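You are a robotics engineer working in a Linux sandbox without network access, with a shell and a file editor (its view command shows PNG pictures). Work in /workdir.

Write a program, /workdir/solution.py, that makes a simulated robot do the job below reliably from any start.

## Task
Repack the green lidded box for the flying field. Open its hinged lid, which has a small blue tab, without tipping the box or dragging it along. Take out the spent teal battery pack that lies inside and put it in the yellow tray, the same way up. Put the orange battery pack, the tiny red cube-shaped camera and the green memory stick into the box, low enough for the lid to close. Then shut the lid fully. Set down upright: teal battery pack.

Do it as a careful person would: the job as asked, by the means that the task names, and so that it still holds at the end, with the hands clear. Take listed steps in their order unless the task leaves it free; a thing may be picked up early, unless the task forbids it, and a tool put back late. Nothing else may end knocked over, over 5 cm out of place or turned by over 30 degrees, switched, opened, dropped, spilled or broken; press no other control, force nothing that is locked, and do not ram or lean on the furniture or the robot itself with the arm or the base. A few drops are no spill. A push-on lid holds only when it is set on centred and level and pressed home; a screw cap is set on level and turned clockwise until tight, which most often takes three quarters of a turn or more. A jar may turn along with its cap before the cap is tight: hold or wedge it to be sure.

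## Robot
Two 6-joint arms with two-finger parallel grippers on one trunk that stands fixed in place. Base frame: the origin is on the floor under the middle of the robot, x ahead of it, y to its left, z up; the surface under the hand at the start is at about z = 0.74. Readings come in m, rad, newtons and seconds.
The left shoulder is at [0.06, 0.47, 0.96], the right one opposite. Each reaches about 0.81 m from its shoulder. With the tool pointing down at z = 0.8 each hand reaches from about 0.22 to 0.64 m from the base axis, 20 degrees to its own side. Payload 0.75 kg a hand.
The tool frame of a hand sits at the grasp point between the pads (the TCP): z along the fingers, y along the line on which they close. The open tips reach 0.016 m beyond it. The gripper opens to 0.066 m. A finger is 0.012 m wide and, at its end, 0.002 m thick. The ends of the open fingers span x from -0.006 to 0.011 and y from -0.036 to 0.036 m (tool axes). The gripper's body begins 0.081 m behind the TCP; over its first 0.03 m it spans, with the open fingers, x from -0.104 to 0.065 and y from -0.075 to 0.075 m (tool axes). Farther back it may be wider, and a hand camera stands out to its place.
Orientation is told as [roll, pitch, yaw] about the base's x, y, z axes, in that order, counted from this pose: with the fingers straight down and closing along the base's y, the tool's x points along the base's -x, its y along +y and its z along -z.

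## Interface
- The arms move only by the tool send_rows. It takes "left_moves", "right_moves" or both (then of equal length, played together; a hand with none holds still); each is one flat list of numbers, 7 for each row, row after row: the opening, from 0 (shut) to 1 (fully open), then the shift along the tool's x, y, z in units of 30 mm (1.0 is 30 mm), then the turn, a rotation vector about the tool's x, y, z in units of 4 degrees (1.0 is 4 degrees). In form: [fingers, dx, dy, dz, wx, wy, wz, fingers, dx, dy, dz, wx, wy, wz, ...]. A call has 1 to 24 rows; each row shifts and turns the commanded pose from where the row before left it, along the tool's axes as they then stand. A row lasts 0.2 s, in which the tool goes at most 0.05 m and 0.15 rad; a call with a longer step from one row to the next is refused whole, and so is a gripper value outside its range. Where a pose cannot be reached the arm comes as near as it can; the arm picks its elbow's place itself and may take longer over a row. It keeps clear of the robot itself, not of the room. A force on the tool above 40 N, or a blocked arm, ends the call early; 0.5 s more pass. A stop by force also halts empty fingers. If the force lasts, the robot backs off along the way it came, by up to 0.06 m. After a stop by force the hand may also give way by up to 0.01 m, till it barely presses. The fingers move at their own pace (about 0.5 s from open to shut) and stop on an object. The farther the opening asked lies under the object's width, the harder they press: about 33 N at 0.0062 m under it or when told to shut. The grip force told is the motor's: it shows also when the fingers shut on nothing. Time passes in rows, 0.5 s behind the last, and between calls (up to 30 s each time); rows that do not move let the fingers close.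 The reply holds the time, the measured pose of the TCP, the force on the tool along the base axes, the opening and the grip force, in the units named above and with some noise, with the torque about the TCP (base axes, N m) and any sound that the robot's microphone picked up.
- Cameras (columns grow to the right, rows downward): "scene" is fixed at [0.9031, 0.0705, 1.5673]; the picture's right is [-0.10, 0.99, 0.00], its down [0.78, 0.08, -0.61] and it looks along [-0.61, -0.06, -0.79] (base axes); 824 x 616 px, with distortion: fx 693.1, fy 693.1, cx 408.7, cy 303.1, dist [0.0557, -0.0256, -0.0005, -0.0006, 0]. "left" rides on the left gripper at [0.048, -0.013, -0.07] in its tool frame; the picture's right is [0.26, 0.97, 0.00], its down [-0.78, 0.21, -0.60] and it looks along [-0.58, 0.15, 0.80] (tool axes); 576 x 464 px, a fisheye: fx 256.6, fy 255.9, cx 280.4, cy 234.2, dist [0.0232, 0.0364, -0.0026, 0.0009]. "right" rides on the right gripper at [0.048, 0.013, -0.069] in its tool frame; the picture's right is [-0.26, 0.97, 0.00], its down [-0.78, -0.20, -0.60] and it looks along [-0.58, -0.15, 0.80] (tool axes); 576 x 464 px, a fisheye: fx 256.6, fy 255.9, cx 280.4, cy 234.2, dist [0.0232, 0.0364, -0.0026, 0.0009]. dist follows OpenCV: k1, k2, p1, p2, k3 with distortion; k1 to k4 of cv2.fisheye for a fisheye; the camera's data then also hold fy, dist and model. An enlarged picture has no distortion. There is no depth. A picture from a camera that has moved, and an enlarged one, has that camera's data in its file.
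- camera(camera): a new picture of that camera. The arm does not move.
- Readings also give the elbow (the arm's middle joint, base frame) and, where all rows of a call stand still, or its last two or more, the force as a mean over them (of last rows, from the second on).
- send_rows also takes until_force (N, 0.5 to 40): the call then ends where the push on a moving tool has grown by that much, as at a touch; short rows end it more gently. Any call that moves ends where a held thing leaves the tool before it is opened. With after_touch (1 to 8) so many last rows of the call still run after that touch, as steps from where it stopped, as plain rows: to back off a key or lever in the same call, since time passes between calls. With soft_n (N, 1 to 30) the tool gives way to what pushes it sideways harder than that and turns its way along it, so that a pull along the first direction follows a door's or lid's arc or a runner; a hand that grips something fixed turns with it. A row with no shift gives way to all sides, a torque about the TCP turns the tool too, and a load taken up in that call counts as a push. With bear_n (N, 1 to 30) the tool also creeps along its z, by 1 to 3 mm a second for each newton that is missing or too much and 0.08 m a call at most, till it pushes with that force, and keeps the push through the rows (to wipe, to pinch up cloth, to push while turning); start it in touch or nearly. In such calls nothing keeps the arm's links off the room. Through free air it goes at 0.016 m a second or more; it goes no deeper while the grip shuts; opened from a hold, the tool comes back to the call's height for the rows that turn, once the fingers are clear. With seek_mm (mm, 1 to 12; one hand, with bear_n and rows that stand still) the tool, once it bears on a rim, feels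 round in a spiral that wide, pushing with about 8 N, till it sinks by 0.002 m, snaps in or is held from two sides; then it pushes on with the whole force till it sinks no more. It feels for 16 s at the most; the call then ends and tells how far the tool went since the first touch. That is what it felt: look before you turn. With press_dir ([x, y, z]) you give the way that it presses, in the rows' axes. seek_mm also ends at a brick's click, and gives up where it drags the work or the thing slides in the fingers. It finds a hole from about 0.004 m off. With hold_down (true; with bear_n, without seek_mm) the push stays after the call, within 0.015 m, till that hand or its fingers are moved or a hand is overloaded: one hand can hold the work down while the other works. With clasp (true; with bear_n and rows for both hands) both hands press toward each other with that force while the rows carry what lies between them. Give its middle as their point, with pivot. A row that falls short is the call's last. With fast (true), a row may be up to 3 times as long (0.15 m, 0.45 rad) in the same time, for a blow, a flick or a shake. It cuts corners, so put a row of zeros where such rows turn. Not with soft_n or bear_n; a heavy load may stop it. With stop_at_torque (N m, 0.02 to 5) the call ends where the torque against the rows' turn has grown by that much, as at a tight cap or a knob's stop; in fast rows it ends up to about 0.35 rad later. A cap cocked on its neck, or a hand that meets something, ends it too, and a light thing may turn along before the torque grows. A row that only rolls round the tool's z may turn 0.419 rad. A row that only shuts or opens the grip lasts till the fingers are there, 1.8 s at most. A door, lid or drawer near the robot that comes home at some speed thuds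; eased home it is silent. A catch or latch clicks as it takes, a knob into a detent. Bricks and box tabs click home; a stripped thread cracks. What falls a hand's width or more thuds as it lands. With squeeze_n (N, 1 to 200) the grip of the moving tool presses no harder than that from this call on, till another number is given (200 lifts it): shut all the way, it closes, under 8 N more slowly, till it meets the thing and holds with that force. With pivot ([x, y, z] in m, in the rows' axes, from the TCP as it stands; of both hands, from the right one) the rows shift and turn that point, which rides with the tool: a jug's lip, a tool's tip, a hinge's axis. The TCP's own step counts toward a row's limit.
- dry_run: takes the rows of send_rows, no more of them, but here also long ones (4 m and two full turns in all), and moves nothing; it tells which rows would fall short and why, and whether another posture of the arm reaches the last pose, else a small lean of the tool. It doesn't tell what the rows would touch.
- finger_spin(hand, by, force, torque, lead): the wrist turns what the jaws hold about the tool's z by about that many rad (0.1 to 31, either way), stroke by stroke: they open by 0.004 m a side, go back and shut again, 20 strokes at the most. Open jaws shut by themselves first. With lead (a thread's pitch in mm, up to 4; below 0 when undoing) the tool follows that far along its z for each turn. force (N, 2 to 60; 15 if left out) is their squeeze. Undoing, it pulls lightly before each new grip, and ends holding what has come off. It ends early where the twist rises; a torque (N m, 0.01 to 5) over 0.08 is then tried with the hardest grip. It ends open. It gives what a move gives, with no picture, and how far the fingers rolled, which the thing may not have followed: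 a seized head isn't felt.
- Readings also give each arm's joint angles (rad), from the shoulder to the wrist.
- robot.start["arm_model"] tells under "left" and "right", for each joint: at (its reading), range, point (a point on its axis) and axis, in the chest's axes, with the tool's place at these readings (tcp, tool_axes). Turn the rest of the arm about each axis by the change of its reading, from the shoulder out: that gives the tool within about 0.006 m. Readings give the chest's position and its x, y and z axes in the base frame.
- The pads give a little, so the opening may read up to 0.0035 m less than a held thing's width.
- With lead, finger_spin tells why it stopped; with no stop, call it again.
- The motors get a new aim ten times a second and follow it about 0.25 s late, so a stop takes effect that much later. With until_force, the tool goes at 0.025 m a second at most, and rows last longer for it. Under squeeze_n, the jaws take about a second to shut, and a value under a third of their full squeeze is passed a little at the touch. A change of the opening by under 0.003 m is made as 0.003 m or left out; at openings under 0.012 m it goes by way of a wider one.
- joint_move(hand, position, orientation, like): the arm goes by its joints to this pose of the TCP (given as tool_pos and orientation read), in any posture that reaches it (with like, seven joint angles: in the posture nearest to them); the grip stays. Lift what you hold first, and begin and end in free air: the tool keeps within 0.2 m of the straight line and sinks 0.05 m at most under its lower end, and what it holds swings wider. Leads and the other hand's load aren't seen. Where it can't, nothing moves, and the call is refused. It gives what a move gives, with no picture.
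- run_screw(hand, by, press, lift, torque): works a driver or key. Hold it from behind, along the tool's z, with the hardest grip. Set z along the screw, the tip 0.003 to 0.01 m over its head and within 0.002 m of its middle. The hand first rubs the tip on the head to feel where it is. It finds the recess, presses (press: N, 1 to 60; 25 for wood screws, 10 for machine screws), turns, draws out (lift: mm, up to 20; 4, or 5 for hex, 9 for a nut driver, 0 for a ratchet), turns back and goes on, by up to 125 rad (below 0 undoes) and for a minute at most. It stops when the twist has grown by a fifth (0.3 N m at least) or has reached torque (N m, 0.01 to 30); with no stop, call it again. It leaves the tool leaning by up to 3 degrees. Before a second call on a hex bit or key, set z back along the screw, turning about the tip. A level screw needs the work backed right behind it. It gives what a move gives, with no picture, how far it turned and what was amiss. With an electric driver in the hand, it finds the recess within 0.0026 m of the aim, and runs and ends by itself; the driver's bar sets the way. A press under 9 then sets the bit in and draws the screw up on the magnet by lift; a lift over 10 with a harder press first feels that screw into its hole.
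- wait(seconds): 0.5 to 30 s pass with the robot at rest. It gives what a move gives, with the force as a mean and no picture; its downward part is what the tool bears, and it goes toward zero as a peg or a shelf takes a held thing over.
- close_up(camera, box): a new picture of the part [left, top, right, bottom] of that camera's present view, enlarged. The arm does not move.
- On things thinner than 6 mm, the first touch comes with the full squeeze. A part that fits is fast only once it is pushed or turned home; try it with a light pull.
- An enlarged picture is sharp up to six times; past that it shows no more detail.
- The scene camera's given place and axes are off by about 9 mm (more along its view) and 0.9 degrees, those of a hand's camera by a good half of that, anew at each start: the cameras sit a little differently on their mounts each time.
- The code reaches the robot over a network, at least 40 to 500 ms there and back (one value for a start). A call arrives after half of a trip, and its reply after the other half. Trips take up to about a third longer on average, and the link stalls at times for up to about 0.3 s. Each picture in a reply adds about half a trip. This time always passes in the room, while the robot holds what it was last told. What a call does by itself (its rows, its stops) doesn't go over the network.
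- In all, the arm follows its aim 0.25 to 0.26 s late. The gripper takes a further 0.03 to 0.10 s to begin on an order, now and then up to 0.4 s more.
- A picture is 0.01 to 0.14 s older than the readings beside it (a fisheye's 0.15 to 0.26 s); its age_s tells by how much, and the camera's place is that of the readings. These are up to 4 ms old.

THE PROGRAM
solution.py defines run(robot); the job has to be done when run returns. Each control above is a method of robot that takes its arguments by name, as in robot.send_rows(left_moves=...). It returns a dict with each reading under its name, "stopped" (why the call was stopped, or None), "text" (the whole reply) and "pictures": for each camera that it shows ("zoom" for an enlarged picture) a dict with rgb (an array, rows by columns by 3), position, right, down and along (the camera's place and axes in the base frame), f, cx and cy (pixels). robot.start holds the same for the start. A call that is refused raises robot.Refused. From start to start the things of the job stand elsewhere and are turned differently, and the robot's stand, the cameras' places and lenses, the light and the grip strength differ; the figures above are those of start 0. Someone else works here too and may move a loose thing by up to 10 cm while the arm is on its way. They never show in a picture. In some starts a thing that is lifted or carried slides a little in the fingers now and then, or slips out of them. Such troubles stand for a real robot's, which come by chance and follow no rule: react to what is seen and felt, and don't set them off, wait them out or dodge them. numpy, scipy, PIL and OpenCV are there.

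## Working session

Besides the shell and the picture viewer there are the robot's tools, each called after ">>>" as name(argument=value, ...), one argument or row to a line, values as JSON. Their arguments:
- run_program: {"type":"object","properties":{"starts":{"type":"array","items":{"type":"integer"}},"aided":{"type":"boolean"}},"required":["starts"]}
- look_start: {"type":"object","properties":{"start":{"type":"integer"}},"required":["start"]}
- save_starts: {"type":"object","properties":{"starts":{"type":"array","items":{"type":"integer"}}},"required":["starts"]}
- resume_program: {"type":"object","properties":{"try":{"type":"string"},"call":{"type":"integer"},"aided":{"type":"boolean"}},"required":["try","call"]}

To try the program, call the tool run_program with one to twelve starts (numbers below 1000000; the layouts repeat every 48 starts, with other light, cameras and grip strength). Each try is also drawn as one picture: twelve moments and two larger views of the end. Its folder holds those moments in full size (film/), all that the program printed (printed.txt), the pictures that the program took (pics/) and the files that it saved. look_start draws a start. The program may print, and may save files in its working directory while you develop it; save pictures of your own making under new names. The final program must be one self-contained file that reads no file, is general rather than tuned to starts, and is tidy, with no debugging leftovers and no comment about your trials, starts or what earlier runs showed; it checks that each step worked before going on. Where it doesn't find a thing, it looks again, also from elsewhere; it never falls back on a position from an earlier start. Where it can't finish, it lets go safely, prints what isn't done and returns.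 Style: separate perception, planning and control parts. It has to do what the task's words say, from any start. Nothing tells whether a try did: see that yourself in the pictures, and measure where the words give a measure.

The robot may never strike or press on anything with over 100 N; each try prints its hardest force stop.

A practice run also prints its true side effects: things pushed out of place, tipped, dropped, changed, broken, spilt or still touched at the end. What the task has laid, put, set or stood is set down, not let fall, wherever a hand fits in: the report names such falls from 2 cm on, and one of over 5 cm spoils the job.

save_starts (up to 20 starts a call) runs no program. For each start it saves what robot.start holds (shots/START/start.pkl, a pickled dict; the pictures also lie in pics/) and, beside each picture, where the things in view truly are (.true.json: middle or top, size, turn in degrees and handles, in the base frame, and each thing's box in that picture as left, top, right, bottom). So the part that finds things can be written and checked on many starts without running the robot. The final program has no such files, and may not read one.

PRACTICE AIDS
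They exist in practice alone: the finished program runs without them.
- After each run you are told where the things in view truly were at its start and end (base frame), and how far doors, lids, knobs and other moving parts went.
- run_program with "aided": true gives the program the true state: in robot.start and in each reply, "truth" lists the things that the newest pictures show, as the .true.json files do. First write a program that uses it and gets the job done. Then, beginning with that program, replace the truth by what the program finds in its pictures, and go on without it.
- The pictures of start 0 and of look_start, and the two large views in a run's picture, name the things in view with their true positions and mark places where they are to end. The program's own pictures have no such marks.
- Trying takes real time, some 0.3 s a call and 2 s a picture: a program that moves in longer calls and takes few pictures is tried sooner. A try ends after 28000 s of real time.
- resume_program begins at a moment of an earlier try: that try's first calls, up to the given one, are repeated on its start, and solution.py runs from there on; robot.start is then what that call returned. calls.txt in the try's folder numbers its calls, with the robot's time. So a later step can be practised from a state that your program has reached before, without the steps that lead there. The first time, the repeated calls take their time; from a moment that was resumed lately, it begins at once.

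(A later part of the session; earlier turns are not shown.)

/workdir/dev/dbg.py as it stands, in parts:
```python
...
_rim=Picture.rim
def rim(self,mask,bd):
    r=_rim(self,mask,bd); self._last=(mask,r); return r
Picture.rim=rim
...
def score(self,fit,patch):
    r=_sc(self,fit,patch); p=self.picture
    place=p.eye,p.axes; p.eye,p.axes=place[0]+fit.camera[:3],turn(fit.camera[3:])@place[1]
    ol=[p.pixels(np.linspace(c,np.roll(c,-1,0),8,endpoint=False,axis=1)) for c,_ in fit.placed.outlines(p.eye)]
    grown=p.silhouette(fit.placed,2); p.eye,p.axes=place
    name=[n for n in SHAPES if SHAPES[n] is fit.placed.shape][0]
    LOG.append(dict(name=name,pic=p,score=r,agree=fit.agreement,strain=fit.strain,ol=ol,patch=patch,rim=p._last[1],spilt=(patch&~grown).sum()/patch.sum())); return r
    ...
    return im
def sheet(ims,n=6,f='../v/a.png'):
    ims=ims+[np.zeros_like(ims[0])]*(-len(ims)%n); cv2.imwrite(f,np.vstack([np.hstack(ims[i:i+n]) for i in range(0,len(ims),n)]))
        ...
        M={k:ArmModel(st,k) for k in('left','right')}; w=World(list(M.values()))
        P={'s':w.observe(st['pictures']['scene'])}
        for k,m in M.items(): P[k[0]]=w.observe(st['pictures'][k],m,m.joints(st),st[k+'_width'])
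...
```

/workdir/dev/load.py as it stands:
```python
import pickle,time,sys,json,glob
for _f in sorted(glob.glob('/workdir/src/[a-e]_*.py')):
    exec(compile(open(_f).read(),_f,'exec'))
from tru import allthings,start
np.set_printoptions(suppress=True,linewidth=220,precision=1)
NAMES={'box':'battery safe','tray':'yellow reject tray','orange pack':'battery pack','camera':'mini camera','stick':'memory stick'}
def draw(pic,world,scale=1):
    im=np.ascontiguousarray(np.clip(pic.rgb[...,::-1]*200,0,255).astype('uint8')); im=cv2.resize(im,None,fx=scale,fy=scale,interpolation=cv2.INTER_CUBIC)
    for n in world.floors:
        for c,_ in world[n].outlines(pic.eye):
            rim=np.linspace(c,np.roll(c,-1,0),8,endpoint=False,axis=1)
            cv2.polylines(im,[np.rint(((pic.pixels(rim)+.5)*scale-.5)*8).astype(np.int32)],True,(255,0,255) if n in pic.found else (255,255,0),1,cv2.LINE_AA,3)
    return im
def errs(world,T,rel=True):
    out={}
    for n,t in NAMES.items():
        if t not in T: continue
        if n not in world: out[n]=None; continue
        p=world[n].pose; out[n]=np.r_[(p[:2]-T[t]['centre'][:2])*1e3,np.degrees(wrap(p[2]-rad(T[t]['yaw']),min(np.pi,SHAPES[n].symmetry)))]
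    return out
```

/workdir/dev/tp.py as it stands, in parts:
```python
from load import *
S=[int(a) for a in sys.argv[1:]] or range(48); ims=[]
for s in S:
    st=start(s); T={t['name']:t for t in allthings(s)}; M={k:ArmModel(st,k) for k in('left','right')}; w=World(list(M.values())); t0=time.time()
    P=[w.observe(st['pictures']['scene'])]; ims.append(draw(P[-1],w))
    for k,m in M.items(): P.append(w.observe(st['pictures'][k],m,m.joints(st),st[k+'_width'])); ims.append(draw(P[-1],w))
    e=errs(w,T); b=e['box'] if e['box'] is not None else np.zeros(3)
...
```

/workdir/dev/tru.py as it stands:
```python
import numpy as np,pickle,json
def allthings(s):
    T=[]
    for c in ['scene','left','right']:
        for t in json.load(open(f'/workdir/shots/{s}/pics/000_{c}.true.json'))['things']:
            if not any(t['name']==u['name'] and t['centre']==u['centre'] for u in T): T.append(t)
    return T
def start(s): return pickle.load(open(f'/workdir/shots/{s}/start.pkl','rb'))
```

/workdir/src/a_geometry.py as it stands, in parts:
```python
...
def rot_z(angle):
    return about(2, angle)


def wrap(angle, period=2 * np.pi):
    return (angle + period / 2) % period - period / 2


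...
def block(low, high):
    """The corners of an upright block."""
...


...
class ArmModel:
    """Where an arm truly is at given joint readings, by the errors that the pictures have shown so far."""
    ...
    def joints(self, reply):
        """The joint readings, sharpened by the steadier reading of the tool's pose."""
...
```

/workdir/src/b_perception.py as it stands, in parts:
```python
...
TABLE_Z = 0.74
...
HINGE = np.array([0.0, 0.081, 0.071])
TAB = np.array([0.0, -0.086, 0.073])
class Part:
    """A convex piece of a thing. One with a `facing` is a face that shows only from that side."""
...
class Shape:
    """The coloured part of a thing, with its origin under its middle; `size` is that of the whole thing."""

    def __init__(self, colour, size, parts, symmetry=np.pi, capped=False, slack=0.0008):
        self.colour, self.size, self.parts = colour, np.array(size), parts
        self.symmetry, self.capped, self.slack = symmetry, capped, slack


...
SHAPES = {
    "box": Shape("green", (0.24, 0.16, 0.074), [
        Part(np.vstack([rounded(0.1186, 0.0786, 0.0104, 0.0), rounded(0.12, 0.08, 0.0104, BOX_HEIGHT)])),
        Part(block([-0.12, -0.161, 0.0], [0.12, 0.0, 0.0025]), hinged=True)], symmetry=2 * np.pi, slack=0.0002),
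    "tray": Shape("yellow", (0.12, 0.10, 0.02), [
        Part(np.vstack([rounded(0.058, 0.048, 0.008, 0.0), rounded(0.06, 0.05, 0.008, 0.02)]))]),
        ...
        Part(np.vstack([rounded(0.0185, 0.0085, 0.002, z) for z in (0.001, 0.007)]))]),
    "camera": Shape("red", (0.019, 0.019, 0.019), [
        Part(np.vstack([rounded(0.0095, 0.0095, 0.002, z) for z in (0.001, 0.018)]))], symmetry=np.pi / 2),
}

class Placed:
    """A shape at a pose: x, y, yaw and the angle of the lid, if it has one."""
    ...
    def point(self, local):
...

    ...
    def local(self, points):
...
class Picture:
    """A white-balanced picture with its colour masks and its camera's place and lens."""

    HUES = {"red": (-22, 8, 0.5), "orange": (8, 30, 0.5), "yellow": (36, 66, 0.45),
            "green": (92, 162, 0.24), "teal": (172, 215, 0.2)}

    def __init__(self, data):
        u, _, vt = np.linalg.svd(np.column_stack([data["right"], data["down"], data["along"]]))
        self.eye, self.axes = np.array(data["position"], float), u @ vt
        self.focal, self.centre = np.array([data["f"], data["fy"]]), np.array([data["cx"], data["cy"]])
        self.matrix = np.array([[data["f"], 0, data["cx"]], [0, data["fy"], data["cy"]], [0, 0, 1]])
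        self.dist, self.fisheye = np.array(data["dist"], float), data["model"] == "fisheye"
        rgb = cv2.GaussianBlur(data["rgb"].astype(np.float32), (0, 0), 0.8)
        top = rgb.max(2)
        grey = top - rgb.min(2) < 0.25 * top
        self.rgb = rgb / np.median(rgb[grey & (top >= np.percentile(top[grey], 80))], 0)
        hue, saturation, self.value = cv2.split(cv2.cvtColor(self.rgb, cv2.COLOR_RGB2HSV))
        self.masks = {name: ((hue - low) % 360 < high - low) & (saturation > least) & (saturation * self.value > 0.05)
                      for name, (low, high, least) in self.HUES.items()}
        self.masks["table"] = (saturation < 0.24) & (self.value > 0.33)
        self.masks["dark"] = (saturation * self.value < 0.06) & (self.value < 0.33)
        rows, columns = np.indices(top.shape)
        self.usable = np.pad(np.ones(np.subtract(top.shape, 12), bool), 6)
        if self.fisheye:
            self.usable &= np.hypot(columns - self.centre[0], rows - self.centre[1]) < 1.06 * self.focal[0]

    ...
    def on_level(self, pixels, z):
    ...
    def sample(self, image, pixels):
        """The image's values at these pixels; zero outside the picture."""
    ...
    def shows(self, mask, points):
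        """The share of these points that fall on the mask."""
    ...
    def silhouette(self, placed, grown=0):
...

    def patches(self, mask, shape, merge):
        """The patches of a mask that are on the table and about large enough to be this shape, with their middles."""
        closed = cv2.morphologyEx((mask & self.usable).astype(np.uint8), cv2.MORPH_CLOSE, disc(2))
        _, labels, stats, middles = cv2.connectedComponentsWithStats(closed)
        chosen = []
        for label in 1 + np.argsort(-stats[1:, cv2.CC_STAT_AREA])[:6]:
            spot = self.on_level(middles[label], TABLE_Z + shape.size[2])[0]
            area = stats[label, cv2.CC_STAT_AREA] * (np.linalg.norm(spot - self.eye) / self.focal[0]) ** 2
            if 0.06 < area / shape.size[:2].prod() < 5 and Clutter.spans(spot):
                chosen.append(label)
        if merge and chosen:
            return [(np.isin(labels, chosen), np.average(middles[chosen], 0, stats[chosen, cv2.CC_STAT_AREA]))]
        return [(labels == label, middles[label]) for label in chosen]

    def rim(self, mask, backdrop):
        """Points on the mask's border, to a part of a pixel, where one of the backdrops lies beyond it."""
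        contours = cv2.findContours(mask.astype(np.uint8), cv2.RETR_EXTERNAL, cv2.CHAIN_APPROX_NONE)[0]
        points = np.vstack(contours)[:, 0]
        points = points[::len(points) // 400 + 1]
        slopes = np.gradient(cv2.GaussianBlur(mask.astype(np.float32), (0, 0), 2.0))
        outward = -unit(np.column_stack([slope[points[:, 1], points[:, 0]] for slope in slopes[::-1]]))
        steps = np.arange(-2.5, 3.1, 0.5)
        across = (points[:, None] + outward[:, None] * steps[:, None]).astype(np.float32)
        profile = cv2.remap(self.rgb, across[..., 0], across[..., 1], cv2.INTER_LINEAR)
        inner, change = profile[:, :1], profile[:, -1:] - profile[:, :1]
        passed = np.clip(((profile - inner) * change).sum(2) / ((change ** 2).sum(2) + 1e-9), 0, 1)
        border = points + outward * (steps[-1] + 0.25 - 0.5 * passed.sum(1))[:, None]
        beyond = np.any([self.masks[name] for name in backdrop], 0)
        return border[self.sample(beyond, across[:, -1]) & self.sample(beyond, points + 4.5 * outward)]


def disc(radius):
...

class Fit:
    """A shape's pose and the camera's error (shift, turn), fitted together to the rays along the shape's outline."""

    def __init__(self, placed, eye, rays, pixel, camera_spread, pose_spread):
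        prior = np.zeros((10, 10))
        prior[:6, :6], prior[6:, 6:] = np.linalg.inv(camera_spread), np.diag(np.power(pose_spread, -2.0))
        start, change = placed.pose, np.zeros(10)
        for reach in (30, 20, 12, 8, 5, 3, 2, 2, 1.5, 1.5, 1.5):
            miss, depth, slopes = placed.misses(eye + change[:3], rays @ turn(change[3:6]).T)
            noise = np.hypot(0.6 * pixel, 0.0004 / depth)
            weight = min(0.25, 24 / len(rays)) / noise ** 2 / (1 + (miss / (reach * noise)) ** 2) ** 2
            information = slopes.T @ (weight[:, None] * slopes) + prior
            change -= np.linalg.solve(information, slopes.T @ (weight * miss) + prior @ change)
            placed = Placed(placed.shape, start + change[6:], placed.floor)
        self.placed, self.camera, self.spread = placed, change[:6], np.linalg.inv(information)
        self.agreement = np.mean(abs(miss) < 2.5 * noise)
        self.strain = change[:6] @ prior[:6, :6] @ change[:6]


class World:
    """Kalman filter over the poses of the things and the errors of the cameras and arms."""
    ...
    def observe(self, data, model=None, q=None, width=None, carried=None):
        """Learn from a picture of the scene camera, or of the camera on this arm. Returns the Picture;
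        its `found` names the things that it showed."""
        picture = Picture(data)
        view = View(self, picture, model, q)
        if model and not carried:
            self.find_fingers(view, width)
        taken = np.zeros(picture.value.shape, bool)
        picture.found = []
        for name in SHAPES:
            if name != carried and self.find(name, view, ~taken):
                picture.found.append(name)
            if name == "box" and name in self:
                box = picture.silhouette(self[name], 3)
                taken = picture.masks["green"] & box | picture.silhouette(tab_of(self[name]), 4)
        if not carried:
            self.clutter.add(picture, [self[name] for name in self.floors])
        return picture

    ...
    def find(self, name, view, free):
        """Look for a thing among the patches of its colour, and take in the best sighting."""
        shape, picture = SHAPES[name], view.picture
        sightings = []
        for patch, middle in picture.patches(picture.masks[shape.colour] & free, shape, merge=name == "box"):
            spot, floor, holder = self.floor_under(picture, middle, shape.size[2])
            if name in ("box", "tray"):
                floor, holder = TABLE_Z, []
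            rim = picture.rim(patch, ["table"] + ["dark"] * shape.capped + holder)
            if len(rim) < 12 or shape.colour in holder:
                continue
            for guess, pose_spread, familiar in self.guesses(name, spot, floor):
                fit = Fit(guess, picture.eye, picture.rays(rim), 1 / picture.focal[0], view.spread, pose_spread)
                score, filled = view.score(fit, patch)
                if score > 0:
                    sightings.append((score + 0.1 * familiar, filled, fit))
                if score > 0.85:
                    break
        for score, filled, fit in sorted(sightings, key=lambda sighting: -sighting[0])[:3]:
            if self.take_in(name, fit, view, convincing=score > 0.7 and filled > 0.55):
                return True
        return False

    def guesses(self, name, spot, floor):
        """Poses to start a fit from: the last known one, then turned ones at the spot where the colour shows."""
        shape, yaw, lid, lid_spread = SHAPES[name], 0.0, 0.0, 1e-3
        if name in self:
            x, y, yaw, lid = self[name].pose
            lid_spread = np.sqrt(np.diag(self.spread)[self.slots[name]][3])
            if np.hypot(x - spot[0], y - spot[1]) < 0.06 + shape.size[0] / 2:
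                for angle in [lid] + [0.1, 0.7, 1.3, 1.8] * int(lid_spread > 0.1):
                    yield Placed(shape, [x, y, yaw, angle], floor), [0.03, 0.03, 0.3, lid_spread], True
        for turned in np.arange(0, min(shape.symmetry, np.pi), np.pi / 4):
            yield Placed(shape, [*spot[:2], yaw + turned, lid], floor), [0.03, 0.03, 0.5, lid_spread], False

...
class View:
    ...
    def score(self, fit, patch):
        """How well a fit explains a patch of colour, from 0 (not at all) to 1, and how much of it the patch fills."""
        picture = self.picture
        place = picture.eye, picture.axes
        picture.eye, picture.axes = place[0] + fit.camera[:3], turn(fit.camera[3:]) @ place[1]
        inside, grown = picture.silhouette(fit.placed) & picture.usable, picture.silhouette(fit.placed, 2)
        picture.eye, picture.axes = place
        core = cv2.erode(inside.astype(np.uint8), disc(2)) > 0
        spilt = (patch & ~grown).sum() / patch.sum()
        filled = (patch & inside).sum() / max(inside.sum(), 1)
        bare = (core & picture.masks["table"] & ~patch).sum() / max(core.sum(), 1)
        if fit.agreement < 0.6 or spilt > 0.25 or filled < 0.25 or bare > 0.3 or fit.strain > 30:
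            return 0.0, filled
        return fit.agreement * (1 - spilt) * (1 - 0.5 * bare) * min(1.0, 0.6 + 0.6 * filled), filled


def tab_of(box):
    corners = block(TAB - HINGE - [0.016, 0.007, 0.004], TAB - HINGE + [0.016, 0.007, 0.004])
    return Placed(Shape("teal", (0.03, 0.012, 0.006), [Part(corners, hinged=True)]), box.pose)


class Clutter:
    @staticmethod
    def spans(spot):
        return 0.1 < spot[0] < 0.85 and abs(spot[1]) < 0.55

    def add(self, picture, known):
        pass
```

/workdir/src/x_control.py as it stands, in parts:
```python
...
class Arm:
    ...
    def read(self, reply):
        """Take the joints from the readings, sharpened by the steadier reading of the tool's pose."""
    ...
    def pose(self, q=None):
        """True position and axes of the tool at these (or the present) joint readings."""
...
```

View /workdir/v/a.png

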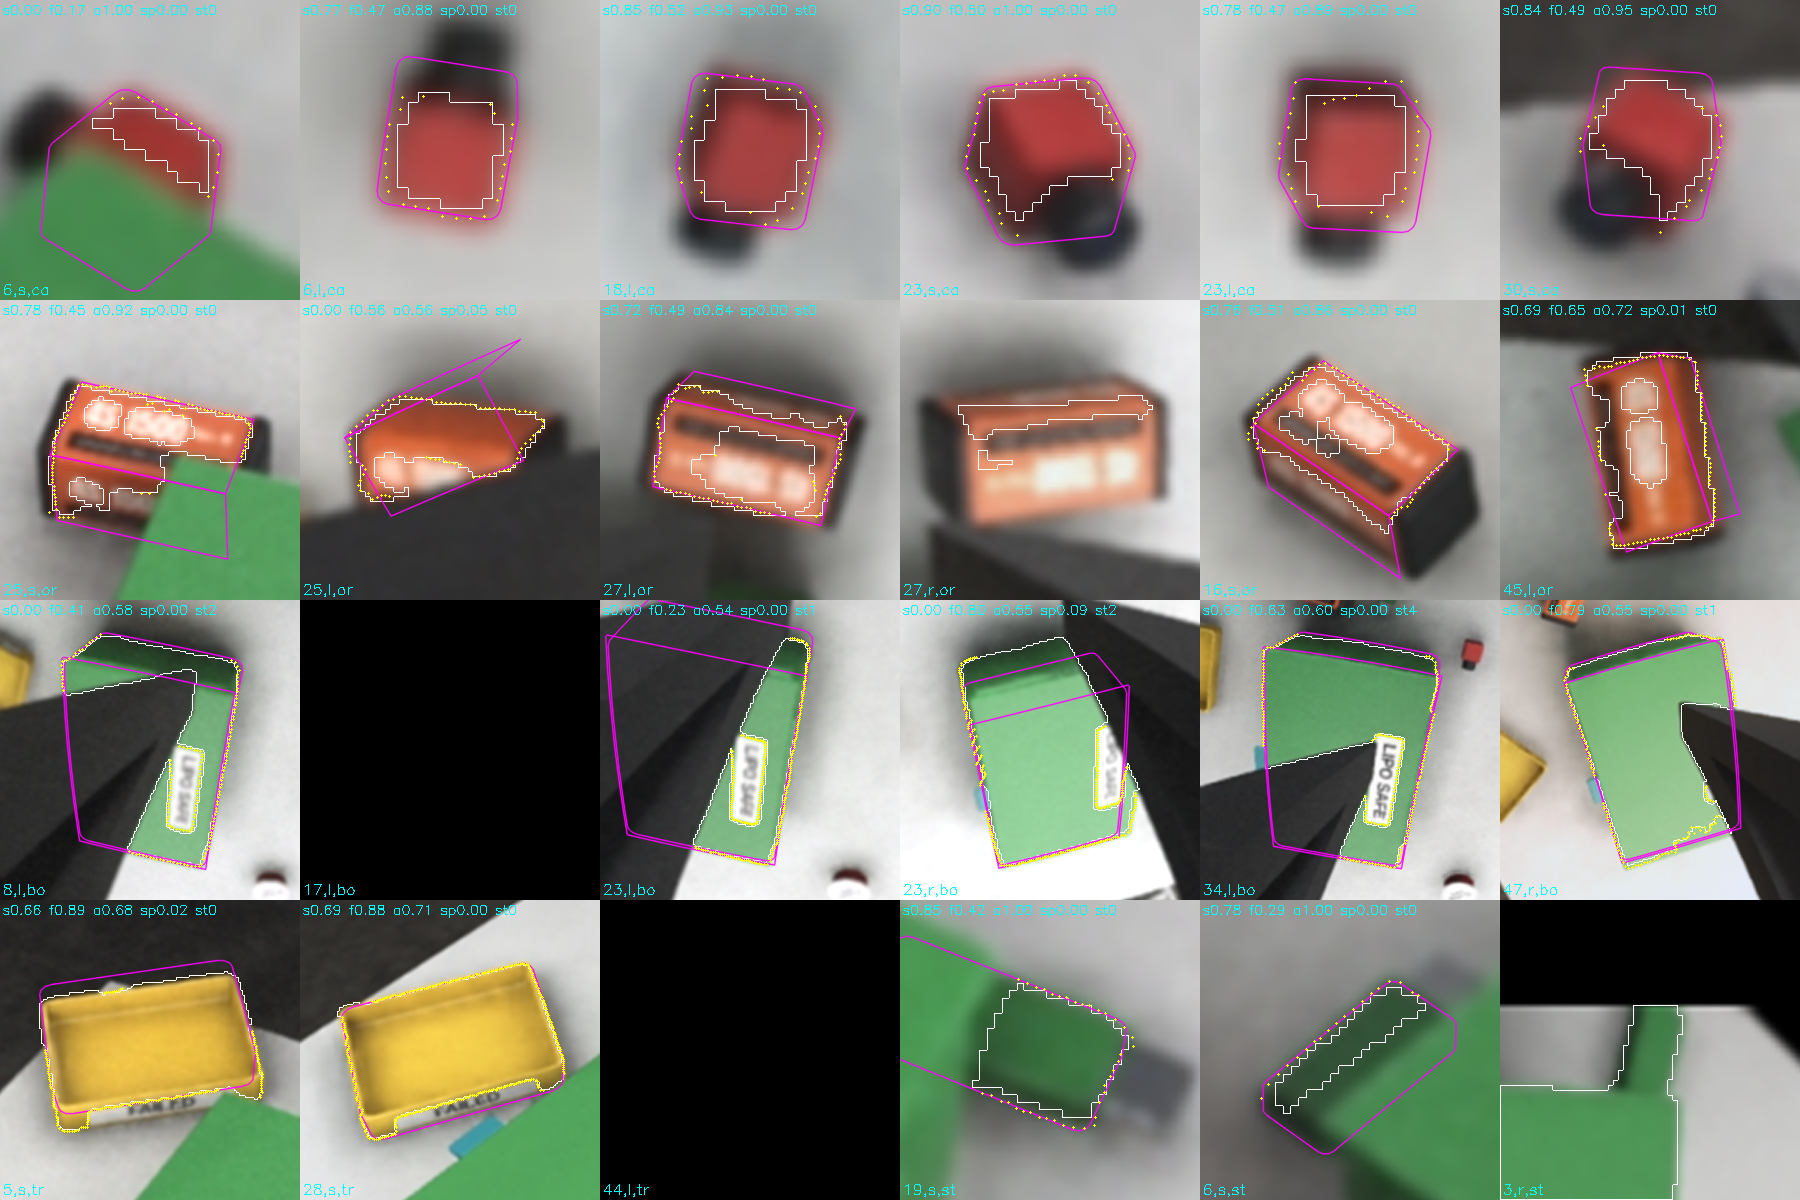

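```bash
cd /workdir; python - <<'E'
s=open('src/b_perception.py').read()
s=s.replace('''    HUES = {"red": (-22, 8, 0.5), "orange": (8, 30, 0.5), "yellow": (36, 66, 0.45),
            "green": (92, 162, 0.24), "teal": (172, 215, 0.2)}''','''    HUES = {"red": (-22, 8, 0.36), "orange": (8, 30, 0.36), "yellow": (36, 66, 0.4),
            "green": (92, 162, 0.24), "teal": (172, 215, 0.2)}''')
a=s.index('        self.masks = {name:'); b=s.index('        rows, columns = np.indices')
s=s[:a]+'''        chroma = saturation * self.value
        self.masks = {name: ((hue - low) % 360 < high - low) & (chroma > np.clip(least * self.value, 0.05, least / 2))
                      for name, (low, high, least) in self.HUES.items()}
        self.masks["dark"] = (chroma < 0.06) & (self.value < 0.33)
        pale = (saturation < 0.24) & (chroma < 0.1) & (self.value > 0.33)
        _, labels, stats, _ = cv2.connectedComponentsWithStats(pale.astype(np.uint8))
        self.masks["table"] = pale & (stats[labels, cv2.CC_STAT_AREA] > 2500)
'''+s[b:]
a=s.index('    def patches('); b=s.index('        slopes = np.gradient(')
s=s[:a]+'''    def patches(self, mask, shape):
        """The patches of a mask that are on the table and about large enough to be this shape, with their middles."""
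        gap = 2 + int(shape.capped * 0.005 * self.focal[0] / max(self.eye[2] - TABLE_Z, 0.1))
        closed = cv2.morphologyEx((mask & self.usable).astype(np.uint8), cv2.MORPH_CLOSE, disc(gap))
        _, labels, stats, middles = cv2.connectedComponentsWithStats(closed)
        chosen = []
        for label in 1 + np.argsort(-stats[1:, cv2.CC_STAT_AREA])[:6]:
            spot = self.on_level(middles[label], TABLE_Z + shape.size[2])[0]
            area = stats[label, cv2.CC_STAT_AREA] * (np.linalg.norm(spot - self.eye) / self.focal[0]) ** 2
            if 0.06 < area / shape.size[:2].prod() < 5 and Clutter.spans(spot):
                chosen.append(label)
        if chosen and not shape.convex:
            return [(np.isin(labels, chosen), np.average(middles[chosen], 0, stats[chosen, cv2.CC_STAT_AREA]))]
        return [(labels == label, middles[label]) for label in chosen]

    def rim(self, mask, backdrop, convex=False):
        """Points on the mask's border, to a part of a pixel, where one of the backdrops lies beyond it."""
        contours = cv2.findContours(mask.astype(np.uint8), cv2.RETR_EXTERNAL, cv2.CHAIN_APPROX_NONE)[0]
        points = np.vstack(contours)[:, 0]
        points = points[::len(points) // 500 + 1]
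        if convex:
            depth = cv2.distanceTransform(hull(mask).astype(np.uint8), cv2.DIST_L2, 3)
            points = points[depth[points[:, 1], points[:, 0]] < 2.1 + 0.06 * depth.max()]
'''+s[b:]
s=s.replace('''class Fit:''','''def hull(mask):
    image = np.zeros(mask.shape, np.uint8)
    return cv2.fillConvexPoly(image, cv2.convexHull(cv2.findNonZero(mask.astype(np.uint8))), 1) > 0


class Fit:''')
s=s.replace('picture.patches(picture.masks[shape.colour] & free, shape, merge=name == "box")','picture.patches(picture.masks[shape.colour] & free, shape)')
s=s.replace('''["dark"] * shape.capped + holder)''','''["dark"] * shape.capped + holder, shape.convex)''')
s=s.replace("score, filled = view.score(fit, patch)","score, filled = view.score(fit, hull(patch) if shape.convex else patch)")
s=s.replace("self.symmetry, self.capped, self.slack = symmetry, capped, slack","self.symmetry, self.capped, self.slack = symmetry, capped, slack\n        self.convex = not any(part.hinged for part in parts)")
s=s.replace("filled = (patch & inside).sum() / max(inside.sum(), 1)","filled = (inside & (cv2.dilate(patch.astype(np.uint8), disc(1)) > 0)).sum() / max(inside.sum(), 1)")
open('src/b_perception.py','w').write(s)
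E
cd dev; sed -i 's/def rim(self,mask,bd):/def rim(self,mask,*bd):/; s/r=_rim(self,mask,bd)/r=_rim(self,mask,*bd)/' dbg.py; python tp.py
```

```text
0 0.7s botrorstca|botrorstca|botrorst   bo -7,3,-1 tr -4,3,0 or -1,4,-1 ca 6,-2,1 st 6,-1,-0 
1 0.7s botrorstca|botrorstca|botrorca   bo -1,-7,-1 tr -3,-0,-0 or -1,1,-0 ca 2,4,1 st 7,-4,-0 
2 0.7s botrstca  |botrorstca|botrorstca bo 5,-7,0 tr -0,-2,-0 or -0,-2,-0 ca -5,-3,-2 st -6,1,0 
3 0.6s botrorca  |botrorstca|botr       bo -5,-6,1 tr 1,-5,-0 or 2,-2,-1 ca -0,-8,1 st -5,-3,-1 
4 0.7s botrstca  |botrorstca|botrorstca bo -1,-8,-0 tr -1,1,0 or -0,2,0 ca -4,3,-2 st 6,-2,-0 
5 0.7s botrorstca|botrorstca|botrorstca bo 1,5,-0 tr -2,-2,0 or -1,-0,0 ca 3,7,1 st -5,-3,-1 
6 0.8s botror    |botrorstca|botrorstca bo -9,-0,-0 tr 0,-2,0 or -1,0,1 ca 4,-1,2 st -1,-7,-0 
7 0.7s botrorstca|botrorstca|botrorstca bo 15,-5,1 tr 2,-1,-1 or 2,-2,-1 ca -4,1,-1 st -5,2,-0 
8 1.0s botrorstca|botrorstca|botrorstca bo -2,7,-0 tr -4,-3,-0 or -1,3,0 ca 3,4,3 st -2,6,-0 
9 0.7s botrorstca|botrorstca|botrorstca bo -4,4,1 tr 4,-6,1 or 1,-5,0 ca 1,-8,0 st -6,2,0 
10 0.7s botrorstca|botrorstca|botrorst   bo -4,-5,-1 tr -3,3,1 or -1,3,0 ca 9,4,1 st 4,1,-0 
11 0.7s botrorstca|botrorstca|botrorstca bo -4,-1,-0 tr -3,-2,-1 or -2,1,-2 ca 5,-1,-0 st -6,-1,-1 
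12 0.8s botrorstca|botrorstca|botrorstca bo 5,1,0 tr -1,-0,0 or -1,-0,-0 ca -4,5,-1 st 2,6,0 
13 0.8s botrorca  |botrorstca|botrorstca bo 0,-8,0 tr 1,1,-0 or -0,-1,-1 ca 0,3,-1 st -5,1,-0 
14 0.7s botrorstca|botrorstca|botrorstca bo -2,-4,-0 tr -1,1,0 or 0,3,2 ca -1,4,-0 st 2,6,-0 
15 0.6s botrorstca|botrorstca|botrorstca bo 2,10,0 tr 0,1,1 or 1,-1,-0 ca -2,-6,1 st -6,-5,0 
16 0.8s botrstca  |boorstca  |botrorstca bo -4,3,1 tr 5,-4,0 or 2,-6,0 ca 0,-3,-1 st 5,-8,-0 
17 0.6s botrorstca|          |botrorstca bo -6,-4,-1 tr -4,2,-0 or -3,-0,1 ca 4,5,-1 st 6,4,-0 
18 0.7s botrorstca|botrorstca|botrorstca bo -3,-8,-0 tr -3,-2,0 or -1,1,1 ca -3,-2,2 st -1,-7,1 
19 0.6s botrorca  |botrorstca|botrorst   bo -2,-2,-0 tr -3,-2,-0 or -2,-0,-1 ca 0,5,-1 st 1,-7,0 
20 0.8s botrca    |botrorstca|botrorstca bo -4,-4,1 tr 3,-1,0 or 1,-2,-0 ca -1,1,0 st -3,-10,2 
21 0.8s botrorstca|botrorstca|botrorstca bo -7,-1,-0 tr -2,3,0 or -1,2,0 ca -5,-1,1 st -6,-1,-0 
22 0.7s botrorstca|botrorstca|botrorstca bo 6,0,-0 tr -2,1,1 or -2,-1,-0 ca -1,-3,1 st -3,6,0 
23 1.0s botrorstca|botrorstca|botrorstca bo -10,7,0 tr -2,1,0 or -1,2,-1 ca -5,-1,-1 st -5,4,-0 
24 0.7s botrorstca|botrorca  |botror     bo 2,3,0 tr -1,-2,-0 or -0,-1,-0 ca -2,-4,0 st -6,1,-1 
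25 0.6s botrorstca|botrorstca|botrorstca bo -0,-7,-0 tr -1,-1,0 or -1,-1,-0 ca 1,-6,-2 st -6,-4,0 
26 0.6s botrorstca|botrorstca|botrorst   bo 7,-2,-0 tr -1,0,0 or -0,0,0 ca 5,-2,6 st 1,-6,1 
27 0.6s botrorstca|botrorstca|botrorstca bo 10,-1,1 tr 2,1,0 or -1,-1,1 ca -5,-7,3 st 4,-2,-0 
28 0.7s botrstca  |botrorstca|botrorstca bo 4,-8,-1 tr -4,0,-0 or -0,5,-1 ca 7,6,-1 st 6,2,0 
29 0.8s botrorca  |botrorstca|botrorst   bo -6,-2,1 tr 1,-1,1 or 1,-2,-0 ca 4,0,-2 st 4,0,-0 
30 0.7s botrorstca|botrorstca|botrorstca bo -6,0,1 tr 3,-2,0 or -0,-3,1 ca -8,-1,18 st -5,-9,0 
31 0.7s botrorst  |botrorstca|botrorstca bo -4,-8,0 tr -1,-0,0 or -1,0,-1 ca -4,-4,-5 st -2,-5,1 
32 0.7s botrorstca|botrorstca|botrorstca bo -7,-5,1 tr 1,-1,-0 or 1,-3,-0 ca -8,0,1 st -8,-5,-0 
33 0.7s botrorstca|botrorstca|botrorstca bo -7,-3,1 tr 1,-1,0 or 0,-2,0 ca 1,2,0 st -0,-8,0 
34 0.8s botrorca  |botrorstca|botrorstca bo 14,-5,0 tr 0,0,-0 or 2,-1,-1 ca -5,-1,2 st -5,0,-0 
35 0.8s botrorstca|botrorstca|botrorstca bo -13,2,1 tr 2,-3,-0 or 2,-6,0 ca 2,-6,-0 st 1,-9,0 
36 0.7s botrorstca|botrorstca|botrorstca bo 0,4,0 tr -2,-2,-0 or -1,-1,0 ca 3,2,0 st -2,3,0 
37 0.8s botrorstca|botrorstca|botrorstca bo -0,-19,0 tr 1,-1,0 or 0,-2,0 ca -4,-4,-45 st 5,1,-0 
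38 0.6s botrorstca|botrorstca|botrorstca bo 3,2,-1 tr -2,2,0 or -0,2,0 ca 6,-1,0 st -5,1,0 
39 0.7s botrorstca|botrorstca|botrorstca bo -7,1,1 tr 1,-1,0 or 0,-1,1 ca -3,4,-0 st 3,4,-1 
40 0.6s botrorstca|boorstca  |botr       bo -8,12,0 tr 0,-5,-1 or -0,-1,0 ca -5,-2,1 st -4,5,0 
41 0.7s botrorstca|botrorstca|botrorst   bo -6,-3,-0 tr -1,-3,0 or -2,-0,1 ca -5,2,-0 st 2,4,-0 
42 0.7s botrorstca|botrorstca|botrorstca bo 2,-5,0 tr 1,-1,-0 or 1,-2,0 ca 3,-4,1 st -4,-6,0 
43 0.9s botrorstca|botrorstca|botror     bo -1,-4,2 tr 3,-5,-1 or 1,-5,-1 ca -9,-4,-1 st -1,-8,-0 
44 0.6s botrorstca|bo        |botrorstca bo 17,-4,-0 tr -2,-1,1 or -1,-1,0 ca -5,-2,0 st 2,-6,0 
45 0.6s botrorstca|botrorstca|botrorstca bo -5,-7,0 tr -0,0,0 or -1,0,-1 ca -6,1,0 st -5,-4,-0 
46 0.8s botrorstca|botrorstca|botrorstca bo -3,5,1 tr 1,-2,1 or -2,-2,-0 ca -1,-7,-2 st -2,-8,-0 
47 0.7s botrorstca|botrorstca|botrorstca bo 5,-3,1 tr 3,0,-0 or 1,-4,-0 ca -1,-6,-0 st 2,-9,1 
```

```bash
cd /workdir; python - <<'E'
s=open('src/b_perception.py').read()
a=s.index('class Clutter:')
s=s[:a]+'''class Clutter:
    """Map of how high anything that is no part of the job may stand on the table, and of where the table is bare."""

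    LOW, HIGH, CELL = np.array([0.1, -0.55]), np.array([0.85, 0.55]), 0.005
    LEVELS = np.arange(0.0, 0.121, 0.01)

    def __init__(self):
        lines = [np.arange(low + self.CELL / 2, high, self.CELL) for low, high in zip(self.LOW, self.HIGH)]
        self.feet = np.stack(np.meshgrid(*lines, [TABLE_Z], indexing="ij"), -1)[:, :, 0]
        self.bounds = []
        self.heights, self.bare = np.zeros(self.feet.shape[:2]), np.zeros(self.feet.shape[:2], bool)

    @classmethod
    def spans(cls, spot):
        return bool(np.all((spot[:2] > cls.LOW) & (spot[:2] < cls.HIGH)))

    def add(self, picture, known):
        """Whatever stands on a cell shows, from its foot to its top, within the sharp edges of the picture."""
        _, labels, stats, _ = cv2.connectedComponentsWithStats((picture.value < 0.4).astype(np.uint8))
        blind = (labels > 0) & (stats[labels, cv2.CC_STAT_AREA] > 6000)
        blind = (cv2.dilate((blind | ~picture.usable).astype(np.uint8), disc(5)) > 0)
        for placed in known:
            blind |= picture.silhouette(envelope(placed), 5)
        smooth = cv2.GaussianBlur(picture.value, (0, 0), 1.0)
        edges = (np.hypot(*np.gradient(smooth)) > 0.022 * (smooth + 0.3)) & ~blind
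        edges = cv2.morphologyEx(edges.astype(np.uint8), cv2.MORPH_CLOSE, disc(2))
        stuff = np.zeros(edges.shape, np.uint8)
        for contour in cv2.findContours(edges, cv2.RETR_EXTERNAL, cv2.CHAIN_APPROX_SIMPLE)[0]:
            if cv2.contourArea(contour) > 25:
                cv2.fillConvexPoly(stuff, cv2.convexHull(contour), 1)
        pixels = picture.pixels(self.feet).reshape(*self.heights.shape, 2)
        shown, covered = picture.sample(~blind, pixels), picture.sample(stuff > 0, pixels)
        self.bare |= shown & ~covered & picture.sample(picture.masks["table"], pixels)
        columns = self.feet[shown & covered][:, None] + self.LEVELS[:, None] * Z
        hidden = ~picture.sample(~blind & (stuff == 0), picture.pixels(columns)).reshape(-1, len(self.LEVELS))
        bound = np.where(shown, 0.0, np.inf)
        bound[shown & covered] = np.cumprod(hidden, 1).sum(1) * self.LEVELS[1]
        self.bounds.append(bound)
        ranked = np.sort(self.bounds, 0)
        heights = np.take_along_axis(ranked, np.isfinite(ranked).sum(0)[None] // 4, 0)[0]
        self.heights = np.where(np.isfinite(heights), heights, 0.0)
'''
a=s.index('def tab_of(box):'); b=s.index('class Clutter:')
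s=s[:a]+'''def envelope(placed):
    """A thing with a margin round it that takes in its marks and caps."""
    half = placed.shape.size / 2 + [0.004, 0.004, 0]
    parts = [Part(block(-half * [1, 1, 0], half * [1, 1, 2]))]
    parts += [Part(block(part.low - [0.004, 0.014, 0.004], part.high + 0.005), hinged=True)
              for part in placed.shape.parts if part.hinged]
    return Placed(Shape(placed.shape.colour, placed.shape.size, parts), placed.pose, placed.floor)


'''+s[b:]
s=s.replace('''            if name == "box" and name in self:
                box = picture.silhouette(self[name], 3)
                taken = picture.masks["green"] & box | picture.silhouette(tab_of(self[name]), 4)
''','''            if name == "box" and name in self:
                tab = Shape("teal", (0, 0, 0), [Part(block(TAB - HINGE - 0.018, TAB - HINGE + 0.018), hinged=True)])
                taken = picture.masks["green"] & picture.silhouette(self[name], 3)
                taken |= picture.masks["teal"] & picture.silhouette(Placed(tab, self[name].pose))
''')
s=s.replace('''                picture.found.append(name)
''','''                picture.found.append(name)
                self.turn_by_mark(name, picture)
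''')
s=s.replace('''    def guesses(self''','''    def turn_by_mark(self, name, picture):
        """Of the poses that give the same outline, take the one in which the thing's mark lies right."""
        shape, placed = SHAPES[name], self[name]
        if shape.mark and placed.pose[3] < 0.2:
            colour, points = shape.mark
            turns = np.arange(0, 2 * np.pi, shape.symmetry)
            shares = [picture.shows(colour, placed.point(points @ rot_z(angle).T)) for angle in turns]
            if max(shares) > sorted(shares)[-2] + 0.3:
                self.mean[self.slots[name]][2] += turns[np.argmax(shares)]

    def guesses(self''')
s=s.replace("symmetry=np.pi, capped=False, slack=0.0008):","symmetry=np.pi, mark=None, capped=False, slack=0.0008):").replace("self.symmetry, self.capped, self.slack = symmetry, capped, slack","self.symmetry, self.mark, self.capped, self.slack = symmetry, mark, capped, slack")
s=s.replace("hinged=True)], symmetry=2 * np.pi, slack=0.0002),",'''hinged=True)],
        mark=("teal", block(TAB - [0.008, 0.001, 0], TAB + [0.008, 0.001, 0.002])), slack=0.0002),''')
s=s.replace('''"camera": Shape("red", (0.019, 0.019, 0.019), [''','''"camera": Shape("red", (0.041, 0.019, 0.019), [''').replace("for z in (0.001, 0.018)]))], symmetry=np.pi / 2),",'''for z in (0.001, 0.018)]))],
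        symmetry=np.pi / 2, mark=("dark", block([0.014, -0.003, 0.01], [0.017, 0.003, 0.014]))),''')
s=s.replace("min(shape.symmetry, np.pi)","shape.symmetry").replace("0.06 < area / shape","0.04 < area / shape")
open('src/b_perception.py','w').write(s)
E
cd dev; cat > tc.py <<'E'
from load import *
ims=[]
for s in [int(a) for a in sys.argv[1:]] or range(48):
    st=start(s); TT=allthings(s); T={t['name']:t for t in TT}; M={k:ArmModel(st,k) for k in('left','right')}; w=World(list(M.values()))
    w.observe(st['pictures']['scene'])
    for k,m in M.items(): w.observe(st['pictures'][k],m,m.joints(st),st[k+'_width'])
    print(s,int(np.degrees(wrap(w['camera'].pose[2]-rad(T['mini camera']['yaw'])))),int(np.degrees(w['box'].pose[2])),end=' | ')
    c=w.clutter; im=np.where(c.bare[...,None],200,120)*np.ones(3); h=c.heights
    im=np.where((h>0)[...,None],cv2.applyColorMap(np.clip(h/0.12*255,0,255).astype('uint8'),cv2.COLORMAP_JET),im).astype('uint8')
    im=cv2.resize(im,None,fx=1.5,fy=1.5,interpolation=cv2.INTER_NEAREST)
    for t in TT:
        if 'size' in t:
            P=np.array(t['centre'][:2])+(np.array([[1,1],[1,-1],[-1,-1],[-1,1]])*t['size'][:2]/2)@rot_z(rad(t['yaw']))[:2,:2].T
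            cv2.polylines(im,[np.rint((P-c.LOW)[:,::-1]/c.CELL*1.5).astype(np.int32)],True,(255,255,255),1)
    im=np.ascontiguousarray(im[::-1,::-1][30:,:290]); cv2.putText(im,str(s),(4,16),0,.6,(0,0,0),1); ims.append(im)
n=6; ims+=[ims[0]*0]*(-len(ims)%n); cv2.imwrite('../v/a.png',np.vstack([np.hstack(ims[i:i+n]) for i in range(0,len(ims),n)]))
E
time python tc.py
```

```text
0 -89 0 | 1 -89 0 | 2 -92 0 | 3 -88 0 | 4 -91 0 | 5 -89 0 | 6 -88 0 | 7 -90 0 | 8 -87 0 | 9 -88 1 | 10 -89 0 | 11 -90 0 | 12 -89 0 | 13 -90 0 | 14 -90 0 | 15 -88 0 | 16 -90 1 | 17 -91 0 | 18 -89 0 | 19 -90 0 | 20 -88 0 | 21 -89 0 | 22 -89 0 | 23 -91 0 | 24 -89 0 | 25 -91 0 | 26 -83 0 | 27 -87 0 | 28 -91 0 | 29 -91 0 | 30 -68 0 | 31 -95 0 | 32 -88 0 | 33 -89 0 | 34 -87 0 | 35 -89 0 | 36 -89 0 | 37 -135 0 | 38 -90 0 | 39 -89 0 | 40 -87 0 | 41 -90 0 | 42 -89 0 | 43 -88 1 | 44 -90 0 | 45 -89 0 | 46 178 0 | 47 -89 1 | 
real	0m37.002s
user	0m35.439s
sys	0m1.548s
```

View /workdir/v/a.png

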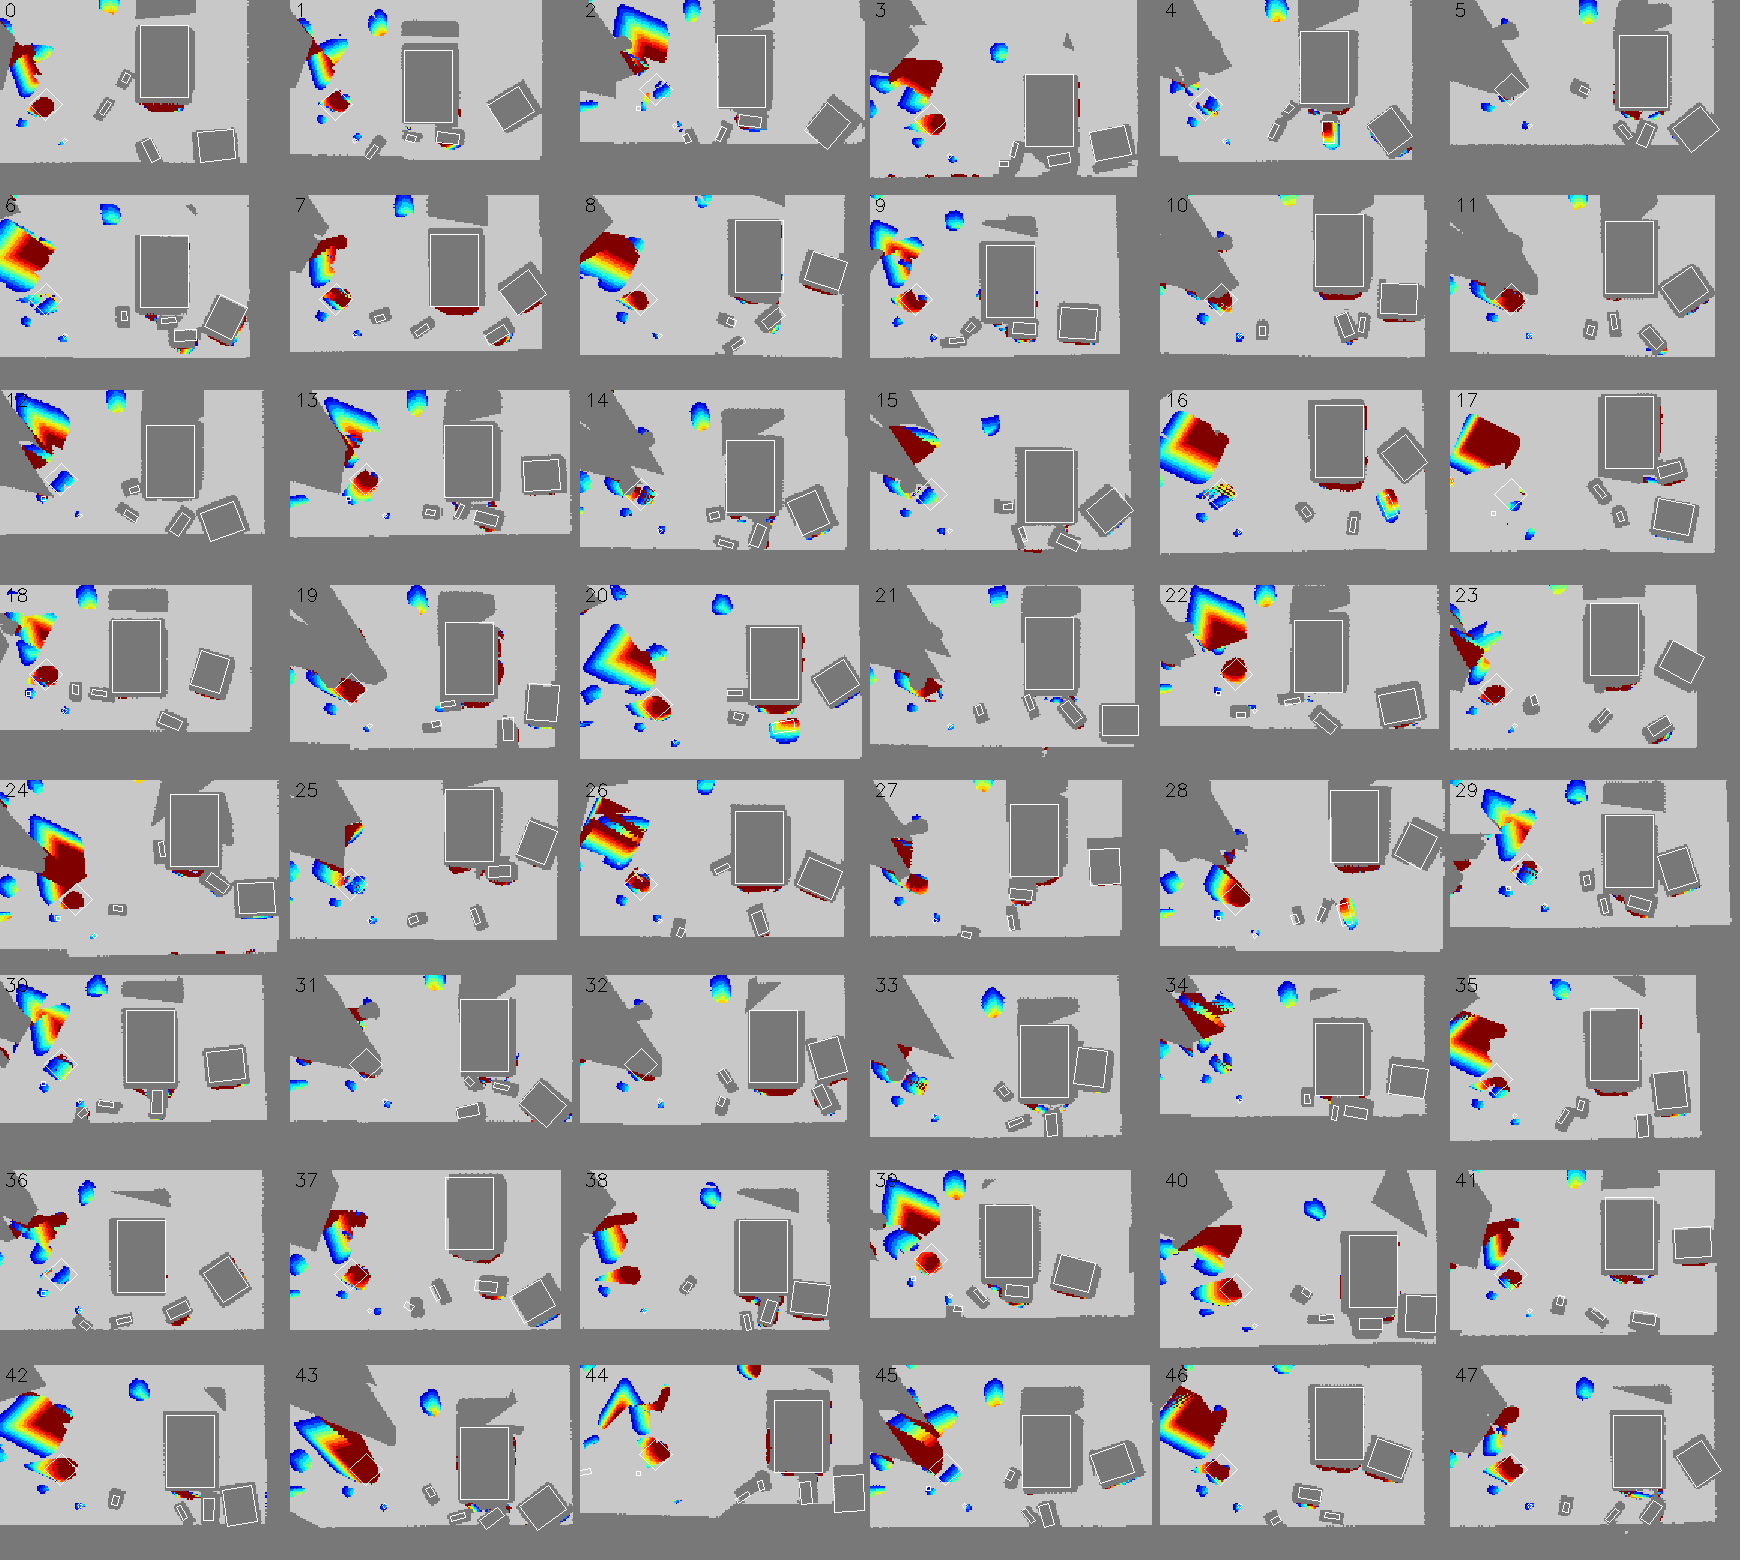

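```bash
cd /workdir; python - <<'E'
s=open('src/b_perception.py').read()
a=s.index('        self.bounds.append(bound)')
s=s[:a]+'''        self.bounds.append(bound)
        for placed in known:
            reach = placed.shape.size[:2] / 2 + 0.5 * placed.shape.size[2]
            self.shaded |= np.all(abs(placed.local(self.feet)[..., :2]) < reach, -1)
        ranked = np.sort(self.bounds, 0)
        heights = np.take_along_axis(ranked, np.isfinite(ranked).sum(0)[None] // 2, 0)[0]
        self.heights = np.where(np.isfinite(heights) & ~self.shaded, heights, 0.0)
'''
s=s.replace("self.heights, self.bare = np.zeros(self.feet.shape[:2]), np.zeros(self.feet.shape[:2], bool)","self.heights = np.zeros(self.feet.shape[:2])\n        self.bare, self.shaded = np.zeros((2, *self.heights.shape), bool)")
s=s.replace("(picture.value < 0.4).astype","(picture.value < 0.3).astype")
open('src/b_perception.py','w').write(s)
E
cd dev; python tc.py 2 4 5 6 15 17 18 22 25 30 31 32 33 34 35 36 39 45; cp ../v/a.png ../v/b.png; python - <<'E'
from load import *
ims=[]
for s in (3,20):
    st=start(s); M={k:ArmModel(st,k) for k in('left','right')}; w=World(list(M.values()))
    P=[w.observe(st['pictures']['scene'])]+[w.observe(st['pictures'][k],m,m.joints(st),st[k+'_width']) for k,m in M.items()]
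    for p in (P[0],P[2]):
        im=np.ascontiguousarray((np.clip(p.rgb[...,::-1],0,1)**0.5*255).astype('uint8'))
        for x,z,c in((.16,.912,(0,0,255)),(.16,.86,(0,255,0)),(.18,.912,(255,0,0))):
            for u in p.pixels(np.linspace([x,-.6,z],[x,.6,z],25)): cv2.circle(im,tuple(np.rint(u).astype(int).tolist()),1,c,-1)
        ims.append(cv2.resize(im,(int(im.shape[1]*616/im.shape[0]),616))[:400])
cv2.imwrite('../v/a.png',np.vstack([np.hstack(ims[:2]),np.hstack(ims[2:])]))
E
```

```text
2 -92 0 | 4 -91 0 | 5 -89 0 | 6 -88 0 | 15 -88 0 | 17 -91 0 | 18 -89 0 | 22 -89 0 | 25 -91 0 | 30 -68 0 | 31 -95 0 | 32 -88 0 | 33 -89 0 | 34 -87 0 | 35 -89 0 | 36 -89 0 | 39 -89 0 | 45 -89 0 | 
```

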